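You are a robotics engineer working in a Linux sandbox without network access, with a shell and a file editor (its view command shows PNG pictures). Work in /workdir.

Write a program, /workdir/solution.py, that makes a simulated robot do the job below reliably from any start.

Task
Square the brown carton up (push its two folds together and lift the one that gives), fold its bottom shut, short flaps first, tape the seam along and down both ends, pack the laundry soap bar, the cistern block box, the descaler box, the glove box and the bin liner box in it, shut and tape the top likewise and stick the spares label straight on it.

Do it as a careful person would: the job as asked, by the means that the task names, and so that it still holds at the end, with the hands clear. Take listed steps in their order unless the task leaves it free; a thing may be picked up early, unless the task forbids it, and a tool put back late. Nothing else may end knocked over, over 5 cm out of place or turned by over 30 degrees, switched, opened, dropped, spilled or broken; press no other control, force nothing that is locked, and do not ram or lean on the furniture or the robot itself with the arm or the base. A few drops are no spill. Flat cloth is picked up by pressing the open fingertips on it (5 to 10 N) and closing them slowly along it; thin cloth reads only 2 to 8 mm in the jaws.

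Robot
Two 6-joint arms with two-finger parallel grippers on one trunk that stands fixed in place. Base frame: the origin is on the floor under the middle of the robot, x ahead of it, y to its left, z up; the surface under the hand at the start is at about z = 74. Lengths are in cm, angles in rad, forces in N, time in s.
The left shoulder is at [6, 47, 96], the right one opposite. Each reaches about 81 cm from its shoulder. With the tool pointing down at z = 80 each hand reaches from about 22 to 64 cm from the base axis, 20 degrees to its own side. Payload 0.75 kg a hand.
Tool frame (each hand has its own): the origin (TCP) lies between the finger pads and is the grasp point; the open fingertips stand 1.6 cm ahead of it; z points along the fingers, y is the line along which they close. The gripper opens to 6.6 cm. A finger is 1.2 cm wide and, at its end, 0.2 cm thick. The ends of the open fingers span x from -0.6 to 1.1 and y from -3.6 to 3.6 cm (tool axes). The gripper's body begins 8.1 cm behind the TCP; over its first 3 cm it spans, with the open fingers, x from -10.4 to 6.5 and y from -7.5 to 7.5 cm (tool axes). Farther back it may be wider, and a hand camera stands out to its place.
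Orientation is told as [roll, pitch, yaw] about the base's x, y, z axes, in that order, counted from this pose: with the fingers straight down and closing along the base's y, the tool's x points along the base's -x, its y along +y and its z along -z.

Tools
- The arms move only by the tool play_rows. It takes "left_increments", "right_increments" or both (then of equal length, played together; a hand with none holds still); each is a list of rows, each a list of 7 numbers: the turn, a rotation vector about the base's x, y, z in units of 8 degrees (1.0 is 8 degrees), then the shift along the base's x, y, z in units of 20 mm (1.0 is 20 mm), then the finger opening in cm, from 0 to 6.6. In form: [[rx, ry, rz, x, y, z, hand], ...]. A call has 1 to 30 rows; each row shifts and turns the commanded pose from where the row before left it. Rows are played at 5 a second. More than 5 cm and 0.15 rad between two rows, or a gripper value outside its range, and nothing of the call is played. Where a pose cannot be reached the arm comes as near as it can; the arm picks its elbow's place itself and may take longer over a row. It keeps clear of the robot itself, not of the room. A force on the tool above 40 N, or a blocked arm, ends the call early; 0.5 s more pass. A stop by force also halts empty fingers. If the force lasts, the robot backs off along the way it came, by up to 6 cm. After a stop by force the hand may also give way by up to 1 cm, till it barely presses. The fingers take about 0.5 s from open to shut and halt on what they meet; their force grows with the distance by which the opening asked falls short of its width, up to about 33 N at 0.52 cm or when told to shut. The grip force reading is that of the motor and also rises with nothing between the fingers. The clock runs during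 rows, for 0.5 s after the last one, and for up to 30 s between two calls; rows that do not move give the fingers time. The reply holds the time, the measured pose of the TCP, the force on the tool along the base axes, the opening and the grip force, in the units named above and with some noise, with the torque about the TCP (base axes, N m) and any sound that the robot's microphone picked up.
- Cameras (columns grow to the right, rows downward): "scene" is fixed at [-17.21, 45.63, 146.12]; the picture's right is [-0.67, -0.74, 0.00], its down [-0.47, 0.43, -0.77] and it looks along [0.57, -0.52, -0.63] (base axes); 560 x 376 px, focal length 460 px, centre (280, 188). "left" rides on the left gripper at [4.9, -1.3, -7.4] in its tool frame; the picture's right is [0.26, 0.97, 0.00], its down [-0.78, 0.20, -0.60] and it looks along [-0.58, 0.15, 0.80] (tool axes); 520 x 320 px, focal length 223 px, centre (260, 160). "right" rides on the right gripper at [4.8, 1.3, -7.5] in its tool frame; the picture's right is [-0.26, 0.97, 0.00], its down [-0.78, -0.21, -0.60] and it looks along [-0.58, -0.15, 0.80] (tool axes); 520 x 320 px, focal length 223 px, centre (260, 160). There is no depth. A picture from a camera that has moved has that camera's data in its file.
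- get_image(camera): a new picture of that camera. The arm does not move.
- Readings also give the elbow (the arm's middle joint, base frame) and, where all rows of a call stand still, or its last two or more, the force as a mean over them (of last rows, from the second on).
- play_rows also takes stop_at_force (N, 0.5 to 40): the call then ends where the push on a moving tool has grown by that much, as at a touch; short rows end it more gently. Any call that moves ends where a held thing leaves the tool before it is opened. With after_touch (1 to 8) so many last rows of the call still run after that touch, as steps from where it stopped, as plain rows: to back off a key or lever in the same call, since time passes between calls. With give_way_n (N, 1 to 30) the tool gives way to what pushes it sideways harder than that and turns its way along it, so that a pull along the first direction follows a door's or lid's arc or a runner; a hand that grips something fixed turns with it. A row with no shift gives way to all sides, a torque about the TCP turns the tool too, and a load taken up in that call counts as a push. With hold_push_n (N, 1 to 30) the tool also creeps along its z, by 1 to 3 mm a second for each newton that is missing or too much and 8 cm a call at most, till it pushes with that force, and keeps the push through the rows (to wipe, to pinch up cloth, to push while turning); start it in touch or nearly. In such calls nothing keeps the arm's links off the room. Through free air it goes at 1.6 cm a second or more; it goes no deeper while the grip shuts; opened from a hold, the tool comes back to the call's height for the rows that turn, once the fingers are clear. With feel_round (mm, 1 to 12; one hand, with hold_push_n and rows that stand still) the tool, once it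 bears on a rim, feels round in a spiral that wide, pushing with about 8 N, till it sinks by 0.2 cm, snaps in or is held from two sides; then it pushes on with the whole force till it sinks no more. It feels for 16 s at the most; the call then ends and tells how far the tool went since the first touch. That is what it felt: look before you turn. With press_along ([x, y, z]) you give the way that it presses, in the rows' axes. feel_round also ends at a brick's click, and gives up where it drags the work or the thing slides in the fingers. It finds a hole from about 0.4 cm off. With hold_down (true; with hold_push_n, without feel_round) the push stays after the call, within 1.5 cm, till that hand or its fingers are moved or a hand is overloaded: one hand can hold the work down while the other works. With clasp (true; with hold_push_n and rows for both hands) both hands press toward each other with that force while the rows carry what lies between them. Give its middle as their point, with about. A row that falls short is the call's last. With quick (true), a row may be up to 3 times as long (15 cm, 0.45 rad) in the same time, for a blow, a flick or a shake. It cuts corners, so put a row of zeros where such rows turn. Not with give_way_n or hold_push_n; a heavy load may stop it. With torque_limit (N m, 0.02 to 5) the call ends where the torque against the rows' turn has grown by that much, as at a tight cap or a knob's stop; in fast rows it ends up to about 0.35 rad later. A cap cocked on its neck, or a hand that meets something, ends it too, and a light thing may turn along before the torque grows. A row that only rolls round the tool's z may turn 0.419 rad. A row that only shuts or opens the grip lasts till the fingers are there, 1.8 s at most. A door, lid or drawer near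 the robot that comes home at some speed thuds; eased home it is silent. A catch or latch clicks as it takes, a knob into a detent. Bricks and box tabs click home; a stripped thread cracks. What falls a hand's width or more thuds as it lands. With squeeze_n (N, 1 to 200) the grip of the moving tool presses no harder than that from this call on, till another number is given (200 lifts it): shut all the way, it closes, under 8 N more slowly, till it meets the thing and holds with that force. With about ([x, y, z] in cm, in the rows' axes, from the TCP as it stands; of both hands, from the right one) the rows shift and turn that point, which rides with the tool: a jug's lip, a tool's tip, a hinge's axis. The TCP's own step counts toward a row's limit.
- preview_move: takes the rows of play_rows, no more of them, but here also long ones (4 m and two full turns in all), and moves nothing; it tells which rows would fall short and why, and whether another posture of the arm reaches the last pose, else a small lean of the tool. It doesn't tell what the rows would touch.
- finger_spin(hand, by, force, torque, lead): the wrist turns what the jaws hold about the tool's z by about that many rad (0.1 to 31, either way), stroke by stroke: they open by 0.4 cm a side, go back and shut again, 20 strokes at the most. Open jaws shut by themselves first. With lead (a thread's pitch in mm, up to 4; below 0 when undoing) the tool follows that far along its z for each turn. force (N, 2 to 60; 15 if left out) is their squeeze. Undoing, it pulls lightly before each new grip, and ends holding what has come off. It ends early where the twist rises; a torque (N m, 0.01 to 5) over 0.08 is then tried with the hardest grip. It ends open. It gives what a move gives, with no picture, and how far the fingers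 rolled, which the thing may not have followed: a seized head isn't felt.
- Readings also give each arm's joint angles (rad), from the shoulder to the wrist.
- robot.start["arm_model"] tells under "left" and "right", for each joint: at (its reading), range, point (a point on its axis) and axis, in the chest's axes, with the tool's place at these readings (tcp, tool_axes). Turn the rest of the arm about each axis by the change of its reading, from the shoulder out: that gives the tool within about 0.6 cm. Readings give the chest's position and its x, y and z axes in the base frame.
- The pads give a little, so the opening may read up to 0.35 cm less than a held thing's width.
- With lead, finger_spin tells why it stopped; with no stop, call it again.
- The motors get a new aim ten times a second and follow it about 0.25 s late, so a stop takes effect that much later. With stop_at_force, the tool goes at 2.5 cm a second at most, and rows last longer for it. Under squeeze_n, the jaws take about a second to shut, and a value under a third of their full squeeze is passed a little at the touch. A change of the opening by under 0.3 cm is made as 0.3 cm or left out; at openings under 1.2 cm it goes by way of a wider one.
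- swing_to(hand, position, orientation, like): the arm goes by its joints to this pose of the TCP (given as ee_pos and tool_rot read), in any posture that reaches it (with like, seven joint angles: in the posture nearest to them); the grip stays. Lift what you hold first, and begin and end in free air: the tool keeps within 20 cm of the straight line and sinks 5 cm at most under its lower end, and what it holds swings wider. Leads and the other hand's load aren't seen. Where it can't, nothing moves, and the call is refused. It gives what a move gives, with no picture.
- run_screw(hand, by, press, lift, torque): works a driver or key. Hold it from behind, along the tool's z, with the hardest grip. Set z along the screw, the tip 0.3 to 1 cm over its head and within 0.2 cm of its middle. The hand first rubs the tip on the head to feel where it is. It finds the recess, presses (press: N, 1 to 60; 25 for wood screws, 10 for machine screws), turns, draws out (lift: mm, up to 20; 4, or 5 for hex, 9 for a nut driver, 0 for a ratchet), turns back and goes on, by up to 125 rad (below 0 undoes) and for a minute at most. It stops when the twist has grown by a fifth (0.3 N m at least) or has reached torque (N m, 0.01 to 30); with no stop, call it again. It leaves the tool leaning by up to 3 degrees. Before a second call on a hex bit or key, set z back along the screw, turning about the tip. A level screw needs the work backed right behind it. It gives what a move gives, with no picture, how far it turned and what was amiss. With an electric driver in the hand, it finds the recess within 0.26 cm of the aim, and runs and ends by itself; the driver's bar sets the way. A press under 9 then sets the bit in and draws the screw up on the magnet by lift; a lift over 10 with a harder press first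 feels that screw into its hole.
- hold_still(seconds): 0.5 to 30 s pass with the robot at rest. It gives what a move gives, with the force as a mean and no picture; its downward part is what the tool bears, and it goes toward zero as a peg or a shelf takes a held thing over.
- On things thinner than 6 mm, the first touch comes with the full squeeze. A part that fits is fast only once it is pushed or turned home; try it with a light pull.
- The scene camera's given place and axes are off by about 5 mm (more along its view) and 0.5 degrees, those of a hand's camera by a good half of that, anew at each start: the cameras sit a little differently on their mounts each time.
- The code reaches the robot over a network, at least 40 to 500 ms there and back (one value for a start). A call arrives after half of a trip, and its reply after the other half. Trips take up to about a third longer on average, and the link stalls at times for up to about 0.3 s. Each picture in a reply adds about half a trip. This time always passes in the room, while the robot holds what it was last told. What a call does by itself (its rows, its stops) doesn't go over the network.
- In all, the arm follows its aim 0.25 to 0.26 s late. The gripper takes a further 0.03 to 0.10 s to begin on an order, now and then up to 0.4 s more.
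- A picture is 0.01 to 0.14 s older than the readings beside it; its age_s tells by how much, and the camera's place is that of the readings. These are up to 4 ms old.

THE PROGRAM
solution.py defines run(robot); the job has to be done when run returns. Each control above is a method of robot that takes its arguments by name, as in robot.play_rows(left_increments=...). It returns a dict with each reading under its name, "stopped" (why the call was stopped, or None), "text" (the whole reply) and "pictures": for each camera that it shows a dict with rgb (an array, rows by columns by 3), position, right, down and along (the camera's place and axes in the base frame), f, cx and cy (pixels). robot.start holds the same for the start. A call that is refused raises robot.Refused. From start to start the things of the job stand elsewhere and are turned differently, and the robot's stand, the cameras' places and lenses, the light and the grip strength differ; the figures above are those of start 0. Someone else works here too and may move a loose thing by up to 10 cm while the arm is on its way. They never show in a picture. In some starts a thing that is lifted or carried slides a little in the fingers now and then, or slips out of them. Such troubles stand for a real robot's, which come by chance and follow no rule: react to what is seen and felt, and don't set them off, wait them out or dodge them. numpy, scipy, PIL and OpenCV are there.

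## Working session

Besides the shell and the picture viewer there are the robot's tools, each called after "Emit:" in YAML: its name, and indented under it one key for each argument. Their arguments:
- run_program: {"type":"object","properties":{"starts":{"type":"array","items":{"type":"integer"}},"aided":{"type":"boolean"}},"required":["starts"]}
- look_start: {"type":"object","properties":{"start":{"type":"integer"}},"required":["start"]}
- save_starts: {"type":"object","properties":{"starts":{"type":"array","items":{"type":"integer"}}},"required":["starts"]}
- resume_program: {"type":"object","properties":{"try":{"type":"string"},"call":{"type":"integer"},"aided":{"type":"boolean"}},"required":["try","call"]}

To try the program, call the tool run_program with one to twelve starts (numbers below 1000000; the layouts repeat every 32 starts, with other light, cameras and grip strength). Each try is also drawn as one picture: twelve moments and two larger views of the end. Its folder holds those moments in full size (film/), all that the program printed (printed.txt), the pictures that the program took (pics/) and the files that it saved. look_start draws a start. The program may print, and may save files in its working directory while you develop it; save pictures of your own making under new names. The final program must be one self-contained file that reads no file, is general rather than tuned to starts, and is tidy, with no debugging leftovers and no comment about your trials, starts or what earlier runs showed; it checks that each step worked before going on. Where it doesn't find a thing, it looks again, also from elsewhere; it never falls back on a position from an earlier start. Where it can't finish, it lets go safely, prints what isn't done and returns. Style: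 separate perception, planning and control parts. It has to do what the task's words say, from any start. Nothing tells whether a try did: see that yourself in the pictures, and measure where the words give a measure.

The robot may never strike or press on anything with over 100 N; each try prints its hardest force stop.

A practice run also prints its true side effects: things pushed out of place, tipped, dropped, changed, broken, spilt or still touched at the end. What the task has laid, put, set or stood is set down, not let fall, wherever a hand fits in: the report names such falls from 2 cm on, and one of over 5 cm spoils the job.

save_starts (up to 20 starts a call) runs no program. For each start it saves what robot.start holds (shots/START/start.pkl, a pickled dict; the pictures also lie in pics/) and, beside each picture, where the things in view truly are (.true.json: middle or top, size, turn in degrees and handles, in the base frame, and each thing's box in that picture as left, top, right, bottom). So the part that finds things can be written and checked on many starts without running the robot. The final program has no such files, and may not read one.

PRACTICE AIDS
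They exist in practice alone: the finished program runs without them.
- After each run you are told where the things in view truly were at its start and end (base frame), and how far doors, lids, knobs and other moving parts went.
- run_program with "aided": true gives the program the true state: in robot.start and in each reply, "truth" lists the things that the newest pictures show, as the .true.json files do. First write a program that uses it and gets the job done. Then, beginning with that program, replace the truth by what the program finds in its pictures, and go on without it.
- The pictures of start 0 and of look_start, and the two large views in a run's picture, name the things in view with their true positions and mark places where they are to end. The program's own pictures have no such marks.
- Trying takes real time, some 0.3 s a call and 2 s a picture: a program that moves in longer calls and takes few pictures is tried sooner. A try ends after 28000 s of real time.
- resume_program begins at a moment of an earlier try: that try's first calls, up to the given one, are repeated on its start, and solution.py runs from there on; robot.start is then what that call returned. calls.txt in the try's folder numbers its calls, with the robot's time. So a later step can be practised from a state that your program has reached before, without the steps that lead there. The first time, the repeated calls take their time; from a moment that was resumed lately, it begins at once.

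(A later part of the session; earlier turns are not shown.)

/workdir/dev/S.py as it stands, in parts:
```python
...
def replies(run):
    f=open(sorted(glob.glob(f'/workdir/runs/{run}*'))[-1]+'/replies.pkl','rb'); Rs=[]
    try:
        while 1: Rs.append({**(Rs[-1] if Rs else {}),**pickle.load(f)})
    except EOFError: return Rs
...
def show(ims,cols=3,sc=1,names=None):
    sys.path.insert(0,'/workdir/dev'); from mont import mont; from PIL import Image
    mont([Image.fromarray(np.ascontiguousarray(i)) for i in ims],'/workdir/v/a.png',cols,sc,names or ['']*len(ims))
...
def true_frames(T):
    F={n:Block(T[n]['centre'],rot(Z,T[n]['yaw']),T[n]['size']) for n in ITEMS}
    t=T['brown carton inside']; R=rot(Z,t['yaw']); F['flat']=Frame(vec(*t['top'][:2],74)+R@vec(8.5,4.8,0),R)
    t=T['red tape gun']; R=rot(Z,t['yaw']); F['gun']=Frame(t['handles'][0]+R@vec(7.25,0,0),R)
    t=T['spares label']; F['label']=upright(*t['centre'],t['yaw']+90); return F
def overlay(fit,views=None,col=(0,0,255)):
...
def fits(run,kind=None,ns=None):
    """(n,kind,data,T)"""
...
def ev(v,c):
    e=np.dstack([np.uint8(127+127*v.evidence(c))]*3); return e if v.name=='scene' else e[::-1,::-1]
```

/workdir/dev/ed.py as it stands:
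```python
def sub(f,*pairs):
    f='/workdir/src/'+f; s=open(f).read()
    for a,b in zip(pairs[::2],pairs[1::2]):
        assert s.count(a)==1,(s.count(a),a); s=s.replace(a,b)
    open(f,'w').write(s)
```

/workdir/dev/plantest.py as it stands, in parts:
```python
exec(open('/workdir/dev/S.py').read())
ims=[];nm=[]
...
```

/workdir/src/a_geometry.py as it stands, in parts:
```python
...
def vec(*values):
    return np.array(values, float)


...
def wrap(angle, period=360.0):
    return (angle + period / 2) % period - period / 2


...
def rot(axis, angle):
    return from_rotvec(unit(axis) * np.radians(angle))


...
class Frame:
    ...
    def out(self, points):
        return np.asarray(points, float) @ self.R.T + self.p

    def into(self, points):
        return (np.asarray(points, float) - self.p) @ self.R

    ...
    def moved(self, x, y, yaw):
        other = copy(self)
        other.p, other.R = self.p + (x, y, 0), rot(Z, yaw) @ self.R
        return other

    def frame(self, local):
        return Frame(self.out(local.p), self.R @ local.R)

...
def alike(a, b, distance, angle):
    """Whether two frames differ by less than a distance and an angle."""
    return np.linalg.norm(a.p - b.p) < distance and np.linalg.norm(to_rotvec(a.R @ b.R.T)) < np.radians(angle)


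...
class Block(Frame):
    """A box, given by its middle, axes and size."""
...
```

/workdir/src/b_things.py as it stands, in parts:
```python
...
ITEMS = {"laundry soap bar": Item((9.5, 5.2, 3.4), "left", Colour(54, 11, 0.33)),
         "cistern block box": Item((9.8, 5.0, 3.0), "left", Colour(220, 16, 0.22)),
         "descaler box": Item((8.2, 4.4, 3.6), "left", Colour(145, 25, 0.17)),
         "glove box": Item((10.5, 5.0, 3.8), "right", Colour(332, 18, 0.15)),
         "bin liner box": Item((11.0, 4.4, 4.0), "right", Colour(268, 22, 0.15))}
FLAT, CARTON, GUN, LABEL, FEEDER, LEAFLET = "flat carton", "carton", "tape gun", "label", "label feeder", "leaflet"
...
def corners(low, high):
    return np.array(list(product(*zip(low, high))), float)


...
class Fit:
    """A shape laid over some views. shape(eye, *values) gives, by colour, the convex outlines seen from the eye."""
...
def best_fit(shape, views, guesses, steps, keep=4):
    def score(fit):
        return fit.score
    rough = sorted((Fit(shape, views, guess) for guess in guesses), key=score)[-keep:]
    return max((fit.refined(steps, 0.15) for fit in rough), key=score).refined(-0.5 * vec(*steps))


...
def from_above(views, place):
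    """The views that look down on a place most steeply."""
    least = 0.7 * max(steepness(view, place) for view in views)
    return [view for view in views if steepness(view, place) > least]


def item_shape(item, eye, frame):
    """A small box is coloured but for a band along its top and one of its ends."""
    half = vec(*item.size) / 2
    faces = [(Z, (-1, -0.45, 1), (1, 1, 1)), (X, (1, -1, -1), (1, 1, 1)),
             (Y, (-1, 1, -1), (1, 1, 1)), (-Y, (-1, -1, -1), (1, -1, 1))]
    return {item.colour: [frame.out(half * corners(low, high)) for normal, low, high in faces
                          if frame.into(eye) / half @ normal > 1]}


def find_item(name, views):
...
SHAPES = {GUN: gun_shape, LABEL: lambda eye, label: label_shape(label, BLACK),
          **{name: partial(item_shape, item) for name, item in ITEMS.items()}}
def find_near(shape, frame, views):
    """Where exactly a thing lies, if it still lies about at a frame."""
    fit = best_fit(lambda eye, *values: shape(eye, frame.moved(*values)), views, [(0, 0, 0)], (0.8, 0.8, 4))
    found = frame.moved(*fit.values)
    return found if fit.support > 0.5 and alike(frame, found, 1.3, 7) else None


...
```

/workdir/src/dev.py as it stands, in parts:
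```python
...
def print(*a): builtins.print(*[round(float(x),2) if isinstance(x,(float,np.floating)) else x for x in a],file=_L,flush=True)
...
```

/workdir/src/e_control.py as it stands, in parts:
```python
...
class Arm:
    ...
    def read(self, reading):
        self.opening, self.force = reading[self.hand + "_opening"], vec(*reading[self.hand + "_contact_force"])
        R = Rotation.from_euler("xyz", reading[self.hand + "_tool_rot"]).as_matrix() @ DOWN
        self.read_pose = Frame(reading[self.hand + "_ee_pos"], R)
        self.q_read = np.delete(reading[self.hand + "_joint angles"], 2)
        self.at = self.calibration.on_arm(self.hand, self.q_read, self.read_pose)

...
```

Emit:
run_program:
  starts: [4,9,25,16]
  aided: true

```text
start 4: the program ran to its end; ended at 347 s after 138 calls; force stops 0; side effects: none; picture: runs/110_start4/film.png
truly, at the start (base frame, cm): brown carton middle [42.2, -4.2, 74.2], turned -107.0 degrees; laundry soap bar middle [28.4, 20.2, 75.7], turned -20.0 degrees; brown carton inside top [37.7, -2.8, 82.8], turned -107.0 degrees; cistern block box middle [41.0, 40.5, 75.5], turned 108.0 degrees; descaler box middle [29.3, 35.7, 75.8], turned -134.0 degrees; glove box middle [29.7, -37.7, 75.9], turned -2.0 degrees; bin liner box middle [46.1, -38.2, 76.0], turned -12.0 degrees; spares label middle [43.8, 20.7, 81.5], turned -93.0 degrees; label feeder middle [46.4, 20.6, 77.7], turned -93.0 degrees; brown carton back bottom flap middle [27.9, -17.5, 75.2], turned to 0.0 degrees (shut 90.0, open 0.0); brown carton left bottom flap middle [34.4, 1.9, 74.9], turned to 0.0 degrees (shut 90.0, open 0.0); brown carton front bottom flap middle [33.0, -1.3, 74.2], turned to 0.0 degrees (shut 90.0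, open 0.0); brown carton right bottom flap middle [27.2, -21.0, 74.5], turned to -0.0 degrees (shut 90.0, open 0.0); brown carton back wall middle [37.1, -20.4, 75.2], turned to 178.0 degrees (shut 90.0, open 0.0); brown carton left wall middle [43.2, -0.9, 74.9], turned to 2.0 degrees (shut 90.0, open 0.0); brown carton right wall middle [36.0, -23.8, 74.5], turned to 2.0 degrees (shut 90.0, open 0.0)
truly, at the end (base frame, cm): brown carton middle [37.1, 2.3, 87.9], turned 180.0 degrees; glove box middle [29.7, -37.7, 75.9], turned -2.0 degrees; bin liner box middle [25.6, -49.9, 76.0], turned 80.0 degrees; spares label middle [43.8, 20.7, 81.5], turned -93.0 degrees; brown carton back bottom flap middle [35.2, -14.9, 97.5], turned to 0.2 degrees (shut 90.0, open 0.0); brown carton front bottom flap middle [37.1, 2.3, 97.5], turned to 0.3 degrees (shut 90.0, open 0.0); brown carton back wall middle [35.2, -14.9, 87.9], turned to 96.1 degrees (shut 90.0, open 0.0); brown carton right bottom flap middle [24.0, -6.2, 97.1], turned to 0.0 degrees (shut 90.0, open 0.0); brown carton right wall middle [24.0, -6.2, 87.9], turned to 83.9 degrees (shut 90.0, open 0.0); brown carton left bottom flap middle [48.4, -6.4, 97.1], turned to 0.0 degrees (shut 90.0, open 0.0); brown carton back top flap middle [35.2, -15.0, 78.3], turned to -0.3 degrees (shut 90.0, open 0.0); brown carton front top flap middle [37.1, 2.2, 78.3], turned to 1.1 degrees (shut 90.0, open 0.0); label feeder middle [46.4, 20.6, 77.7], turned -93.0 degrees; brown carton left wall middle [48.4, -6.4, 87.9], turned to 83.9 degrees (shut 90.0, open 0.0); brown carton right top flap middle [24.0, -6.2, 78.7], turned to 0.0 degrees (shut 90.0, open 0.0); brown carton left top flap middle [48.4, -6.4, 78.7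], turned to -0.6 degrees (shut 90.0, open 0.0)
truly, parts that move: brown carton back bottom flap turns from 90 (shut) to 0 (open) degrees: 0 at the start, -0.6 to 0.2 on the way, 0.2 at the end; brown carton left bottom flap turns from 90 (shut) to 0 (open) degrees: 0 at the start, 0 to 0 on the way, 0 at the end; brown carton front bottom flap turns from 90 (shut) to 0 (open) degrees: 0 at the start, 0 to 0.3 on the way, 0.3 at the end; brown carton right bottom flap turns from 90 (shut) to 0 (open) degrees: -0 at the start, -0 to -0 on the way, 0 at the end; brown carton back wall turns from 90 (shut) to 0 (open) degrees: 178 at the start, 45 to 178 on the way, 96.1 at the end; brown carton left wall turns from 90 (shut) to 0 (open) degrees: 2 at the start, 2 to 135 on the way, 83.9 at the end; brown carton right wall turns from 90 (shut) to 0 (open) degrees: 2 at the start, 2 to 135 on the way, 83.9 at the end; brown carton left top flap turns from 90 (shut) to 0 (open) degrees: 0 at the start, -0.6 to 0 on the way, -0.6 at the end

start 9: the program ran to its end; ended at 536 s after 256 calls; force stops 0; side effects: none; picture: runs/110_start9/film.png
truly, at the start (base frame, cm): brown carton middle [32.3, -5.3, 74.2], turned -70.0 degrees; laundry soap bar middle [26.5, 32.8, 75.7], turned 66.0 degrees; brown carton inside top [27.8, -6.9, 82.8], turned -70.0 degrees; cistern block box middle [51.0, 28.9, 75.5], turned 170.0 degrees; descaler box middle [37.9, 15.3, 75.8], turned 51.0 degrees; glove box middle [38.7, -39.5, 75.9], turned -1.0 degrees; bin liner box middle [55.1, -40.8, 76.0], turned -14.0 degrees; spares label middle [50.0, 12.9, 81.5], turned -88.0 degrees; brown carton back wall middle [38.0, -21.3, 75.2], turned to 178.0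 degrees (shut 90.0, open 0.0); brown carton left top flap middle [39.8, 1.1, 74.9], turned to 0.0 degrees (shut 90.0, open 0.0); brown carton left wall middle [31.1, -2.0, 74.9], turned to 2.0 degrees (shut 90.0, open 0.0); brown carton back bottom flap middle [28.9, -24.6, 75.2], turned to 0.0 degrees (shut 90.0, open 0.0); label feeder middle [52.6, 13.1, 77.7], turned -88.0 degrees; brown carton front top flap middle [41.3, -2.1, 74.2], turned to 0.0 degrees (shut 90.0, open 0.0); brown carton back top flap middle [47.1, -18.1, 75.2], turned to 0.0 degrees (shut 90.0, open 0.0); brown carton left bottom flap middle [22.4, -5.1, 74.9], turned to 0.0 degrees (shut 90.0, open 0.0)
truly, at the end (base frame, cm): brown carton middle [35.8, 2.9, 87.9], turned -179.0 degrees; laundry soap bar middle [26.5, 32.8, 75.7], turned 66.0 degrees; cistern block box middle [51.0, 28.9, 75.5], turned 170.0 degrees; descaler box middle [37.9, 15.3, 75.8], turned 51.0 degrees; spares label middle [50.0, 12.9, 81.5], turned -88.0 degrees; brown carton front bottom flap middle [35.8, 2.8, 97.5], turned to 1.2 degrees (shut 90.0, open 0.0); brown carton back bottom flap middle [35.7, -14.5, 97.5], turned to 0.1 degrees (shut 90.0, open 0.0); brown carton back wall middle [35.7, -14.5, 87.9], turned to 91.4 degrees (shut 90.0, open 0.0); brown carton right bottom flap middle [23.6, -6.0, 97.1], turned to -0.0 degrees (shut 90.0, open 0.0); brown carton left bottom flap middle [47.9, -5.6, 97.1], turned to 0.0 degrees (shut 90.0, open 0.0); brown carton right wall middle [23.6, -6.1, 87.9], turned to 88.6 degrees (shut 90.0, open 0.0); brown carton front top flap middle [35.8, 2.8, 78.3], turned to 1.1 degrees (shut 90.0, open 0.0); brown carton back top flap middle [35.7, -14.6, 78.3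], turned to -1.7 degrees (shut 90.0, open 0.0); brown carton right top flap middle [23.6, -6.0, 78.7], turned to -0.0 degrees (shut 90.0, open 0.0); label feeder middle [52.6, 13.1, 77.7], turned -88.0 degrees; brown carton left top flap middle [47.9, -5.6, 78.7], turned to 0.0 degrees (shut 90.0, open 0.0)
truly, parts that move: brown carton back wall turns from 90 (shut) to 0 (open) degrees: 178 at the start, 45 to 178 on the way, 91.4 at the end; brown carton left top flap turns from 90 (shut) to 0 (open) degrees: 0 at the start, 0 to 0 on the way, 0 at the end; brown carton left wall turns from 90 (shut) to 0 (open) degrees: 2 at the start, 2 to 135 on the way, 88.6 at the end; brown carton back bottom flap turns from 90 (shut) to 0 (open) degrees: 0 at the start, -2.3 to 1.2 on the way, 0.1 at the end; brown carton front top flap turns from 90 (shut) to 0 (open) degrees: 0 at the start, 0 to 1.1 on the way, 1.1 at the end; brown carton back top flap turns from 90 (shut) to 0 (open) degrees: 0 at the start, -1.9 to 0.2 on the way, -1.7 at the end; brown carton left bottom flap turns from 90 (shut) to 0 (open) degrees: 0 at the start, 0 to 0 on the way, 0 at the end; brown carton front bottom flap turns from 90 (shut) to 0 (open) degrees: 0 at the start, 0 to 1.2 on the way, 1.2 at the end

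start 25: the program ran to its end; ended at 739 s after 367 calls; force stops 0; side effects: none; picture: runs/110_start25/film.png
truly, at the start (base frame, cm): laundry soap bar middle [30.0, 10.5, 75.7], turned -2.0 degrees; brown carton inside top [48.8, -3.2, 82.8], turned -177.0 degrees; cistern block box middle [27.9, 18.9, 75.5], turned 166.0 degrees; descaler box middle [32.2, 35.5, 75.8], turned -151.0 degrees; glove box middle [30.0, -42.8, 75.9], turned 1.0 degrees; bin liner box middle [42.8, -37.8, 76.0], turned 51.0 degrees; spares label middle [47.0, 18.0, 81.5], turned -90.0 degrees; brown carton back top flap middle [32.5, -18.3, 75.2], turned to 0.0 degrees (shut 90.0, open 0.0); brown carton back wall middle [32.1, -8.7, 75.2], turned to 178.0 degrees (shut 90.0, open 0.0); brown carton right top flap middle [29.0, -18.1, 74.5], turned to -0.0 degrees (shut 90.0, open 0.0); brown carton back bottom flap middle [31.6, 1.0, 75.2], turned to 0.0 degrees (shut 90.0, open 0.0); brown carton front top flap middle [49.5, -17.5, 74.2], turned to 0.0 degrees (shut 90.0, open 0.0); brown carton left top flap middle [53.0, -17.0, 74.9], turned to 0.0 degrees (shut 90.0, open 0.0); brown carton left wall middle [52.5, -7.7, 74.9], turned to 2.0 degrees (shut 90.0, open 0.0); brown carton front bottom flap middle [48.6, 1.7, 74.2], turned to 0.0 degrees (shut 90.0, open 0.0); brown carton left bottom flap middle [52.1, 1.5, 74.9], turned to 0.0 degrees (shut 90.0, open 0.0)
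truly, at the end (base frame, cm): brown carton middle [35.7, 2.6, 87.9], turned -179.0 degrees; cistern block box middle [27.9, 18.9, 75.5], turned 166.0 degrees; bin liner box middle [55.6, -43.8, 76.0], turned 94.0 degrees; spares label middle [47.0, 18.0, 81.5], turned -90.0 degrees; brown carton front bottom flap middle [35.7, 2.5, 97.5], turned to 1.4 degrees (shut 90.0, open 0.0); brown carton back bottom flap middle [35.3, -14.7, 97.5], turned to -0.1 degrees (shut 90.0, open 0.0); brown carton back wall middle [35.3, -14.7, 87.9], turned to 92.3 degrees (shut 90.0, open 0.0); brown carton right bottom flap middle [23.3, -6.2, 97.1], turned to -0.0 degrees (shut 90.0, open 0.0); brown carton right wall middle [23.3, -6.2, 87.9], turned to 87.7 degrees (shut 90.0, open 0.0); brown carton left bottom flap middle [47.7, -5.9, 97.1], turned to 0.3 degrees (shut 90.0, open 0.0); brown carton back top flap middle [35.3, -14.7, 78.3], turned to 0.1 degrees (shut 90.0, open 0.0); brown carton front top flap middle [35.7, 2.6, 78.3], turned to 0.4 degrees (shut 90.0, open 0.0); label feeder middle [49.6, 18.0, 77.7], turned -90.0 degrees; brown carton right top flap middle [23.3, -6.2, 78.7], turned to -0.0 degrees (shut 90.0, open 0.0); red tape gun middle [40.9, -54.6, 76.9], turned 2.0 degrees
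truly, parts that move: brown carton back top flap turns from 90 (shut) to 0 (open) degrees: 0 at the start, 0 to 0.5 on the way, 0.1 at the end; brown carton back wall turns from 90 (shut) to 0 (open) degrees: 178 at the start, 45 to 178 on the way, 92.3 at the end; brown carton right top flap turns from 90 (shut) to 0 (open) degrees: -0 at the start, -0.1 to -0 on the way, -0 at the end; brown carton back bottom flap turns from 90 (shut) to 0 (open) degrees: 0 at the start, -2.3 to 1.2 on the way, -0.1 at the end; brown carton front top flap turns from 90 (shut) to 0 (open) degrees: 0 at the start, 0 to 0.4 on the way, 0.4 at the end; brown carton left top flap turns from 90 (shut) to 0 (open) degrees: 0 at the start, 0 to 0 on the way, 0 at the end; brown carton left wall turns from 90 (shut) to 0 (open) degrees: 2 at the start, 2 to 135 on the way, 87.7 at the end; brown carton front bottom flap turns from 90 (shut) to 0 (open) degrees: 0 at the start, -0.1 to 1.4 on the way, 1.4 at the end

start 16: the program ran to its end; ended at 241 s after 98 calls; force stops 0; side effects: none; picture: runs/110_start16/film.png
truly, at the start (base frame, cm): brown carton middle [49.5, -14.8, 74.2], turned -99.0 degrees; laundry soap bar middle [40.3, 4.0, 75.7], turned -179.0 degrees; brown carton inside top [44.8, -14.1, 82.8], turned -99.0 degrees; cistern block box middle [58.8, 28.7, 75.5], turned -158.0 degrees; descaler box middle [37.9, 13.5, 75.8], turned 30.0 degrees; glove box middle [42.0, -47.4, 75.9], turned -8.0 degrees; bin liner box middle [60.6, -48.6, 76.0], turned -9.0 degrees; spares label middle [54.4, 9.3, 81.5], turned -83.0 degrees; brown carton back wall middle [46.8, -31.6, 75.2], turned to 178.0 degrees (shut 90.0, open 0.0); brown carton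 back top flap middle [56.3, -33.1, 75.2], turned to 0.0 degrees (shut 90.0, open 0.0); brown carton back bottom flap middle [37.3, -30.1, 75.2], turned to 0.0 degrees (shut 90.0, open 0.0); brown carton front top flap middle [59.0, -16.3, 74.2], turned to 0.0 degrees (shut 90.0, open 0.0); red tape gun middle [55.5, -60.8, 76.9], turned 4.0 degrees; brown carton left wall middle [50.0, -11.4, 74.9], turned to 2.0 degrees (shut 90.0, open 0.0); brown carton front bottom flap middle [39.9, -13.3, 74.2], turned to 0.0 degrees (shut 90.0, open 0.0); brown carton left top flap middle [59.1, -12.8, 74.9], turned to 0.0 degrees (shut 90.0, open 0.0)
truly, at the end (base frame, cm): brown carton middle [49.5, -14.8, 74.2], turned -99.0 degrees; laundry soap bar middle [40.3, 4.0, 75.7], turned -179.0 degrees; brown carton inside top [44.8, -14.1, 82.8], turned -99.0 degrees; cistern block box middle [58.8, 28.7, 75.5], turned -158.0 degrees; descaler box middle [37.9, 13.5, 75.8], turned 30.0 degrees; glove box middle [42.0, -47.4, 75.9], turned -8.0 degrees; bin liner box middle [60.6, -48.6, 76.0], turned -9.0 degrees; spares label middle [54.4, 9.3, 81.5], turned -83.0 degrees; label feeder middle [57.0, 9.6, 77.7], turned -83.0 degrees; brown carton left bottom flap middle [40.9, -9.9, 74.9], turned to 0.0 degrees (shut 90.0, open 0.0); brown carton left wall middle [50.0, -11.4, 74.9], turned to 2.0 degrees (shut 90.0, open 0.0); brown carton front bottom flap middle [39.9, -13.3, 74.2], turned to 0.0 degrees (shut 90.0, open 0.0); brown carton left top flap middle [59.1, -12.8, 74.9], turned to 0.0 degrees (shut 90.0, open 0.0); brown carton back bottom flap middle [37.3, -30.1, 75.2], turned to 0.0 degrees (shut 90.0, open 0.0); brown carton front top flap middle [59.0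, -16.3, 74.2], turned to 0.0 degrees (shut 90.0, open 0.0); brown carton back wall middle [46.8, -31.6, 75.2], turned to 178.0 degrees (shut 90.0, open 0.0)
truly, parts that move: brown carton back wall turns from 90 (shut) to 0 (open) degrees: 178 at the start, 178 to 178 on the way, 178 at the end; brown carton back top flap turns from 90 (shut) to 0 (open) degrees: 0 at the start, 0 to 0 on the way, 0 at the end; brown carton back bottom flap turns from 90 (shut) to 0 (open) degrees: 0 at the start, 0 to 0 on the way, 0 at the end; brown carton front top flap turns from 90 (shut) to 0 (open) degrees: 0 at the start, 0 to 0 on the way, 0 at the end; brown carton left wall turns from 90 (shut) to 0 (open) degrees: 2 at the start, 2 to 2 on the way, 2 at the end; brown carton front bottom flap turns from 90 (shut) to 0 (open) degrees: 0 at the start, 0 to 0 on the way, 0 at the end; brown carton left top flap turns from 90 (shut) to 0 (open) degrees: 0 at the start, 0 to 0 on the way, 0 at the end; brown carton left bottom flap turns from 90 (shut) to 0 (open) degrees: 0 at the start, 0 to 0 on the way, 0 at the end
```

```bash
cd /workdir && for d in runs/110_*; do echo == $d; tail -n +3 $d/log.txt | cut -c1-220; done
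```

```text
== runs/110_start16
53 STEP 1
53 square_up
53 slide_flat
53 park laundry
   g 56 laundry e(0.2 -0.1 -1) -> None
   g 65 laundry e(0.1 -0.2 -0) -> None
   g 74 laundry e(0.2 -0.2 0) -> None
   g 83 laundry e(0.1 -0.2 -0) -> None
   g 92 laundry e(0.1 -0.2 0) -> None
EXC Failure('the fingers do not get round the laundry soap bar') [('run', 2244), ('attempt', 2103), ('g', 2189), ('square_up', 1842), ('g', 2189), ('slide_flat', 1825), ('make_room', 1804), ('g', 2189), ('park', 1789), (
== runs/110_start25
53 STEP 1
53 square_up
53 slide_flat
53 park laundry
64 park bin lin
   f 81 flat ca (40.4 -8.1 -178) e(-0.1 0.3 -1)
   f 95 flat ca (37.4 -11.6 -179) e(-0.1 0.3 -0)
95 slide_flat
   f 101 flat ca (37.4 -11.6 -179) e(-0.0 0.2 -0)
   f 124 flat ca (29.8 -11.5 -151) e(-0.1 0.0 -0)
124 slide_flat
   f 130 flat ca (29.8 -11.7 -151) e(-0.1 -0.2 0)
   f 144 flat ca (31.9 -11.5 -151) e(-0.2 -0.2 -0)
144 slide_flat
   f 150 flat ca (32.0 -11.4 -152) e(-0.1 -0.1 -1)
   f 163 flat ca (32.9 -11.9 -151) e(-0.1 -0.1 -0)
163 slide_flat
   f 169 flat ca (32.9 -11.9 -151) e(-0.1 -0.1 -0)
   f 193 flat ca (32.4 -8.9 -99) e(0.1 -0.1 1)
193 slide_flat
193 park glove b
204 park bin lin
   f 221 flat ca (32.4 -9.0 -99) e(0.1 -0.2 1)
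   f 235 flat ca (37.5 -19.5 -107) e(0.2 -0.3 1)
235 slide_flat
   f 241 flat ca (37.5 -19.3 -108) e(0.3 -0.1 0)
   f 256 flat ca (38.8 -18.2 -107) e(0.2 -0.2 1)
   f 262 flat ca (38.9 -18.2 -108) e(0.3 -0.2 0)
   w 276 2 a40.96 h2.0 0.04 -0.07
   w 277 22 a40.97 h2.0 -0.07 -0.28
Trying again: the carton does not open.
285 square_up
   f 291 flat ca (38.8 -18.3 -108) e(0.3 -0.1 0)
   w 306 2 a40.99 h2.0 0.06 -0.04
   w 307 22 a41.00 h2.1 -0.07 -0.28
Trying again: the carton does not open.
315 square_up
   f 321 flat ca (38.7 -18.5 -108) e(0.3 -0.1 0)
   w 338 2 a40.95 h2.0 0.06 -0.00
   w 339 22 a40.27 h21.5 -0.10 -0.05
   c 349 3 (37.1 -21.7 92) sh-0 [0 0 2 5] e[ 0.  -0.1  0.1] y-89.0 lw92
349 STEP 2
349 stand_up
349 carry
   c 367 5 (35.6 -6.0 2) sh-3 [0 0 0 0] e[ 0.1  0.1 -0.2] y-179.0 lw88
DONE
== runs/110_start4
52 STEP 1
52 square_up
52 slide_flat
52 park bin lin
   f 69 flat ca (39.8 -12.3 -106) e(0.0 -0.0 1)
   f 91 flat ca (38.1 -11.7 -88) e(0.2 -0.3 1)
   f 97 flat ca (38.1 -11.7 -87) e(0.2 -0.3 2)
   w 108 2 a41.01 h2.0 0.07 0.19
   w 110 2 a40.97 h2.0 0.07 0.05
   w 111 22 a40.26 h20.9 -0.05 -0.24
   c 121 3 (34.4 -14.0 92) sh-6 [0 0 2 4] e[-0.2  0.1  0.1] y-89.0 lw84
121 STEP 2
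121 stand_up
121 carry
   c 138 5 (35.9 -6.2 0) sh-6 [ 0  0  1 -1] e[-0.3  0.1 -0.2] y180.0 lw84
DONE
== runs/110_start9
52 STEP 1
52 square_up
52 slide_flat
52 park glove b
   f 69 flat ca (35.2 -13.7 -70) e(-0.0 -0.5 0)
   f 93 flat ca (35.1 -17.1 -98) e(-0.2 -0.4 1)
93 slide_flat
93 park glove b
104 park bin lin
   f 121 flat ca (35.0 -17.2 -98) e(-0.3 -0.4 1)
   f 134 flat ca (37.6 -21.9 75) e(-0.2 -0.4 -179)
134 slide_flat
   f 140 flat ca (37.6 -21.9 -105) e(-0.2 -0.4 1)
   f 154 flat ca (35.1 -15.7 -105) e(-0.4 -0.2 0)
154 slide_flat
   f 160 flat ca (35.1 -15.9 -104) e(-0.4 -0.3 1)
   f 184 flat ca (34.5 -14.8 -79) e(-0.0 -0.4 1)
184 slide_flat
   f 190 flat ca (34.5 -14.8 -79) e(-0.0 -0.5 1)
   f 203 flat ca (37.4 -18.1 -90) e(-0.2 -0.5 1)
   f 209 flat ca (37.4 -18.1 -90) e(-0.2 -0.5 1)
   w 223 2 a41.23 h2.0 -0.19 0.15
   w 225 2 a41.19 h2.0 -0.13 -0.01
   w 227 2 a41.17 h2.0 0.06 -0.08
   w 228 22 a40.43 h22.3 0.02 -0.06
   c 238 3 (36.1 -22.3 89) sh1 [0 0 0 1] e[-1.  -0.3  0.1] y-90.0 lw92
238 STEP 2
238 stand_up
238 carry
   c 256 5 (35.4 -6.1 1) sh-1 [0 0 0 0] e[-0.4 -0.3 -0.2] y-179.0 lw89
DONE
```

```bash
cd /workdir && export OMP_NUM_THREADS=1 OPENBLAS_NUM_THREADS=1; python3 - <<'E'
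exec(open('/workdir/dev/S.py').read())
k='laundry soap bar'; ims=[]
for n,kk,(V,o,fr),T in fits('110_start16','near',[56]):
    fit=best_fit(lambda eye,*v:SHAPES[k](eye,fr.moved(*v)),V,[(0,0,0)],(.8,.8,4)); print(fit.values,fit.support); ims+=overlay(fit)+[ev(V[0],ITEMS[k].colour)]
show(ims,2,.8)
for run,a,b in (('110_start4',111,118),('110_start9',228,235)):
    R=replies(run); print(run,[(n,round(R[n]['clock']),[t['now'] for t in R[n]['truth'] if t['name']=='brown carton left wall']) for n in range(a,b)])
E
grep -h " c .* 3 (.*lw" runs/*/log.txt | grep -E "\((.*) (8|9).\) sh" | awk '{print $NF}' | sort | uniq -c
```

```text
[5.99 0.27 3.71] 0.7806157354618016
110_start4 [(111, 262, [20.9]), (112, 266, [66.8]), (113, 271, [135.0]), (114, 279, [135.0]), (115, 285, [83.7]), (116, 291, [83.5]), (117, 294, [83.5])]
110_start9 [(228, 452, [22.3]), (229, 457, [67.9]), (230, 461, [135.0]), (231, 470, [135.0]), (232, 476, [95.2]), (233, 482, [92.1]), (234, 484, [92.1])]
      1 lw83
      1 lw84
      1 lw85
      1 lw89
      3 lw92
```

View /workdir/v/a.png

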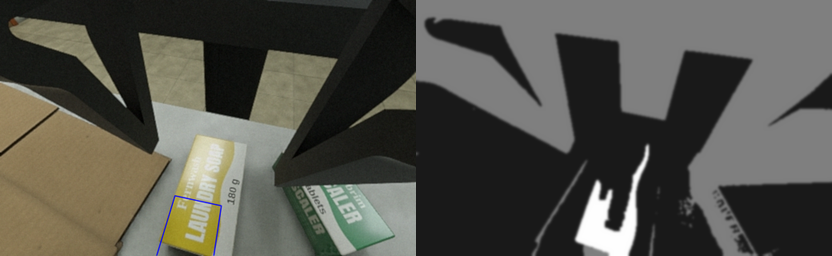

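```bash
cd /workdir && export OMP_NUM_THREADS=1 OPENBLAS_NUM_THREADS=1; PYTHONPATH=dev python3 - <<'E'
from ed import sub
sub('b_things.py','''    """A small box is coloured but for a band along its top and one of its ends."""
    half = vec(*item.size) / 2
''','''    """A small box is coloured but for a band along its top and one of its ends. Glare may make it pale."""
    half, pale = vec(*item.size) / 2, item.colour._replace(saturation=PALE * item.colour.saturation)
''','''    return {item.colour: [frame.out(half * corners(low, high)) for normal, low, high in faces
                          if''','''    return {pale: [frame.out(half * corners(low, high)) for normal, low, high in faces if''')
E
cat > /tmp/it.py <<'E'
exec(open('/workdir/dev/S.py').read())
PALE=float(sys.argv[1]); E={}
for run in sorted(glob.glob('runs/104*')+glob.glob('runs/107*')+glob.glob('runs/109*')+glob.glob('runs/110*')):
    sh=None
    for n,kk,d,T in fits(run[5:],[FLAT]+list(ITEMS)+['near '+k for k in ITEMS]):
        if kk==FLAT:
            if sh is None: sh=(d[1].p-true_frames(T)['flat'].p)
            continue
        k=kk.replace('near ',''); V=d[0]; F=Block(T[k]['centre'],rot(Z,T[k]['yaw']),ITEMS[k].size)
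        if len(V)>5 and k[:3]!='lau' and '104' not in run: continue
        if kk!=k and not alike(d[2],F,1.5,5): continue
        o=find_near(SHAPES[k],d[2],V) if kk!=k else find_item(k,V)
        E.setdefault((k[:3],min(len(V),9)),[]).append((*np.abs(F.into(o.p-sh)[:2]),abs(wrap(o.yaw-F.yaw)),1-Fit(lambda e:SHAPES[k](e,o),from_above(V,o.p),()).support) if o else (9,9,9,9))
for k in sorted(E): print(PALE,k,len(E[k]),np.mean(E[k],0),np.max(E[k],0))
E
python3 /tmp/it.py 1 > /tmp/p0 & python3 /tmp/it.py 0.5 > /tmp/p1; wait; paste /tmp/p0 /tmp/p1
```

```text
1.0 ('bin', 1) 26 [0.16 0.18 0.45 0.11] [0.48 0.39 1.11 0.16]	0.5 ('bin', 1) 26 [0.16 0.18 0.57 0.03] [0.52 0.37 1.31 0.09]
1.0 ('bin', 3) 1 [0.17 0.   0.13 0.18] [0.17 0.   0.13 0.18]	0.5 ('bin', 3) 1 [0.17 0.02 0.37 0.03] [0.17 0.02 0.37 0.03]
1.0 ('bin', 9) 7 [0.11 0.09 0.3  0.16] [0.24 0.16 0.78 0.3 ]	0.5 ('bin', 9) 7 [0.1  0.08 0.49 0.05] [0.27 0.17 0.82 0.09]
1.0 ('cis', 1) 2 [0.15 0.15 0.43 0.12] [0.25 0.19 0.81 0.14]	0.5 ('cis', 1) 2 [0.11 0.13 0.42 0.04] [0.18 0.18 0.78 0.06]
1.0 ('cis', 3) 1 [0.08 0.21 0.98 0.15] [0.08 0.21 0.98 0.15]	0.5 ('cis', 3) 1 [0.05 0.16 0.59 0.03] [0.05 0.16 0.59 0.03]
1.0 ('cis', 9) 7 [0.19 0.17 0.53 0.12] [0.33 0.31 1.03 0.22]	0.5 ('cis', 9) 7 [0.17 0.15 0.54 0.03] [0.3  0.29 0.91 0.07]
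1.0 ('des', 1) 2 [0.22 0.16 0.74 0.18] [0.36 0.19 1.23 0.2 ]	0.5 ('des', 1) 2 [0.26 0.16 0.76 0.07] [0.39 0.21 0.85 0.09]
1.0 ('des', 3) 1 [0.13 0.12 0.34 0.18] [0.13 0.12 0.34 0.18]	0.5 ('des', 3) 1 [0.07 0.13 0.31 0.04] [0.07 0.13 0.31 0.04]
1.0 ('des', 9) 7 [0.17 0.15 0.59 0.22] [0.37 0.32 1.45 0.39]	0.5 ('des', 9) 7 [0.16 0.14 0.35 0.07] [0.33 0.24 0.91 0.2 ]
1.0 ('glo', 1) 28 [0.09 0.13 0.35 0.06] [0.22 0.23 0.84 0.14]	0.5 ('glo', 1) 28 [0.09 0.13 0.4  0.02] [0.29 0.23 1.03 0.09]
1.0 ('glo', 3) 1 [0.14 0.11 0.39 0.09] [0.14 0.11 0.39 0.09]	0.5 ('glo', 3) 1 [0.1  0.04 0.38 0.01] [0.1  0.04 0.38 0.01]
1.0 ('glo', 9) 7 [0.09 0.07 0.55 0.19] [0.18 0.13 1.36 0.43]	0.5 ('glo', 9) 7 [0.06 0.08 0.35 0.12] [0.12 0.16 0.64 0.33]
1.0 ('lau', 1) 31 [1.59 1.59 1.8  1.6 ] [9. 9. 9. 9.]	0.5 ('lau', 1) 31 [1.02 1.02 1.22 0.94] [9. 9. 9. 9.]
1.0 ('lau', 3) 8 [0.12 0.27 0.35 0.26] [0.21 0.41 1.21 0.36]	0.5 ('lau', 3) 8 [0.1  0.26 0.29 0.1 ] [0.14 0.44 0.52 0.18]
1.0 ('lau', 9) 18 [0.25 0.18 0.61 0.21] [0.5  0.39 1.34 0.31]	0.5 ('lau', 9) 18 [0.23 0.15 0.38 0.06] [0.48 0.34 1.21 0.17]
```

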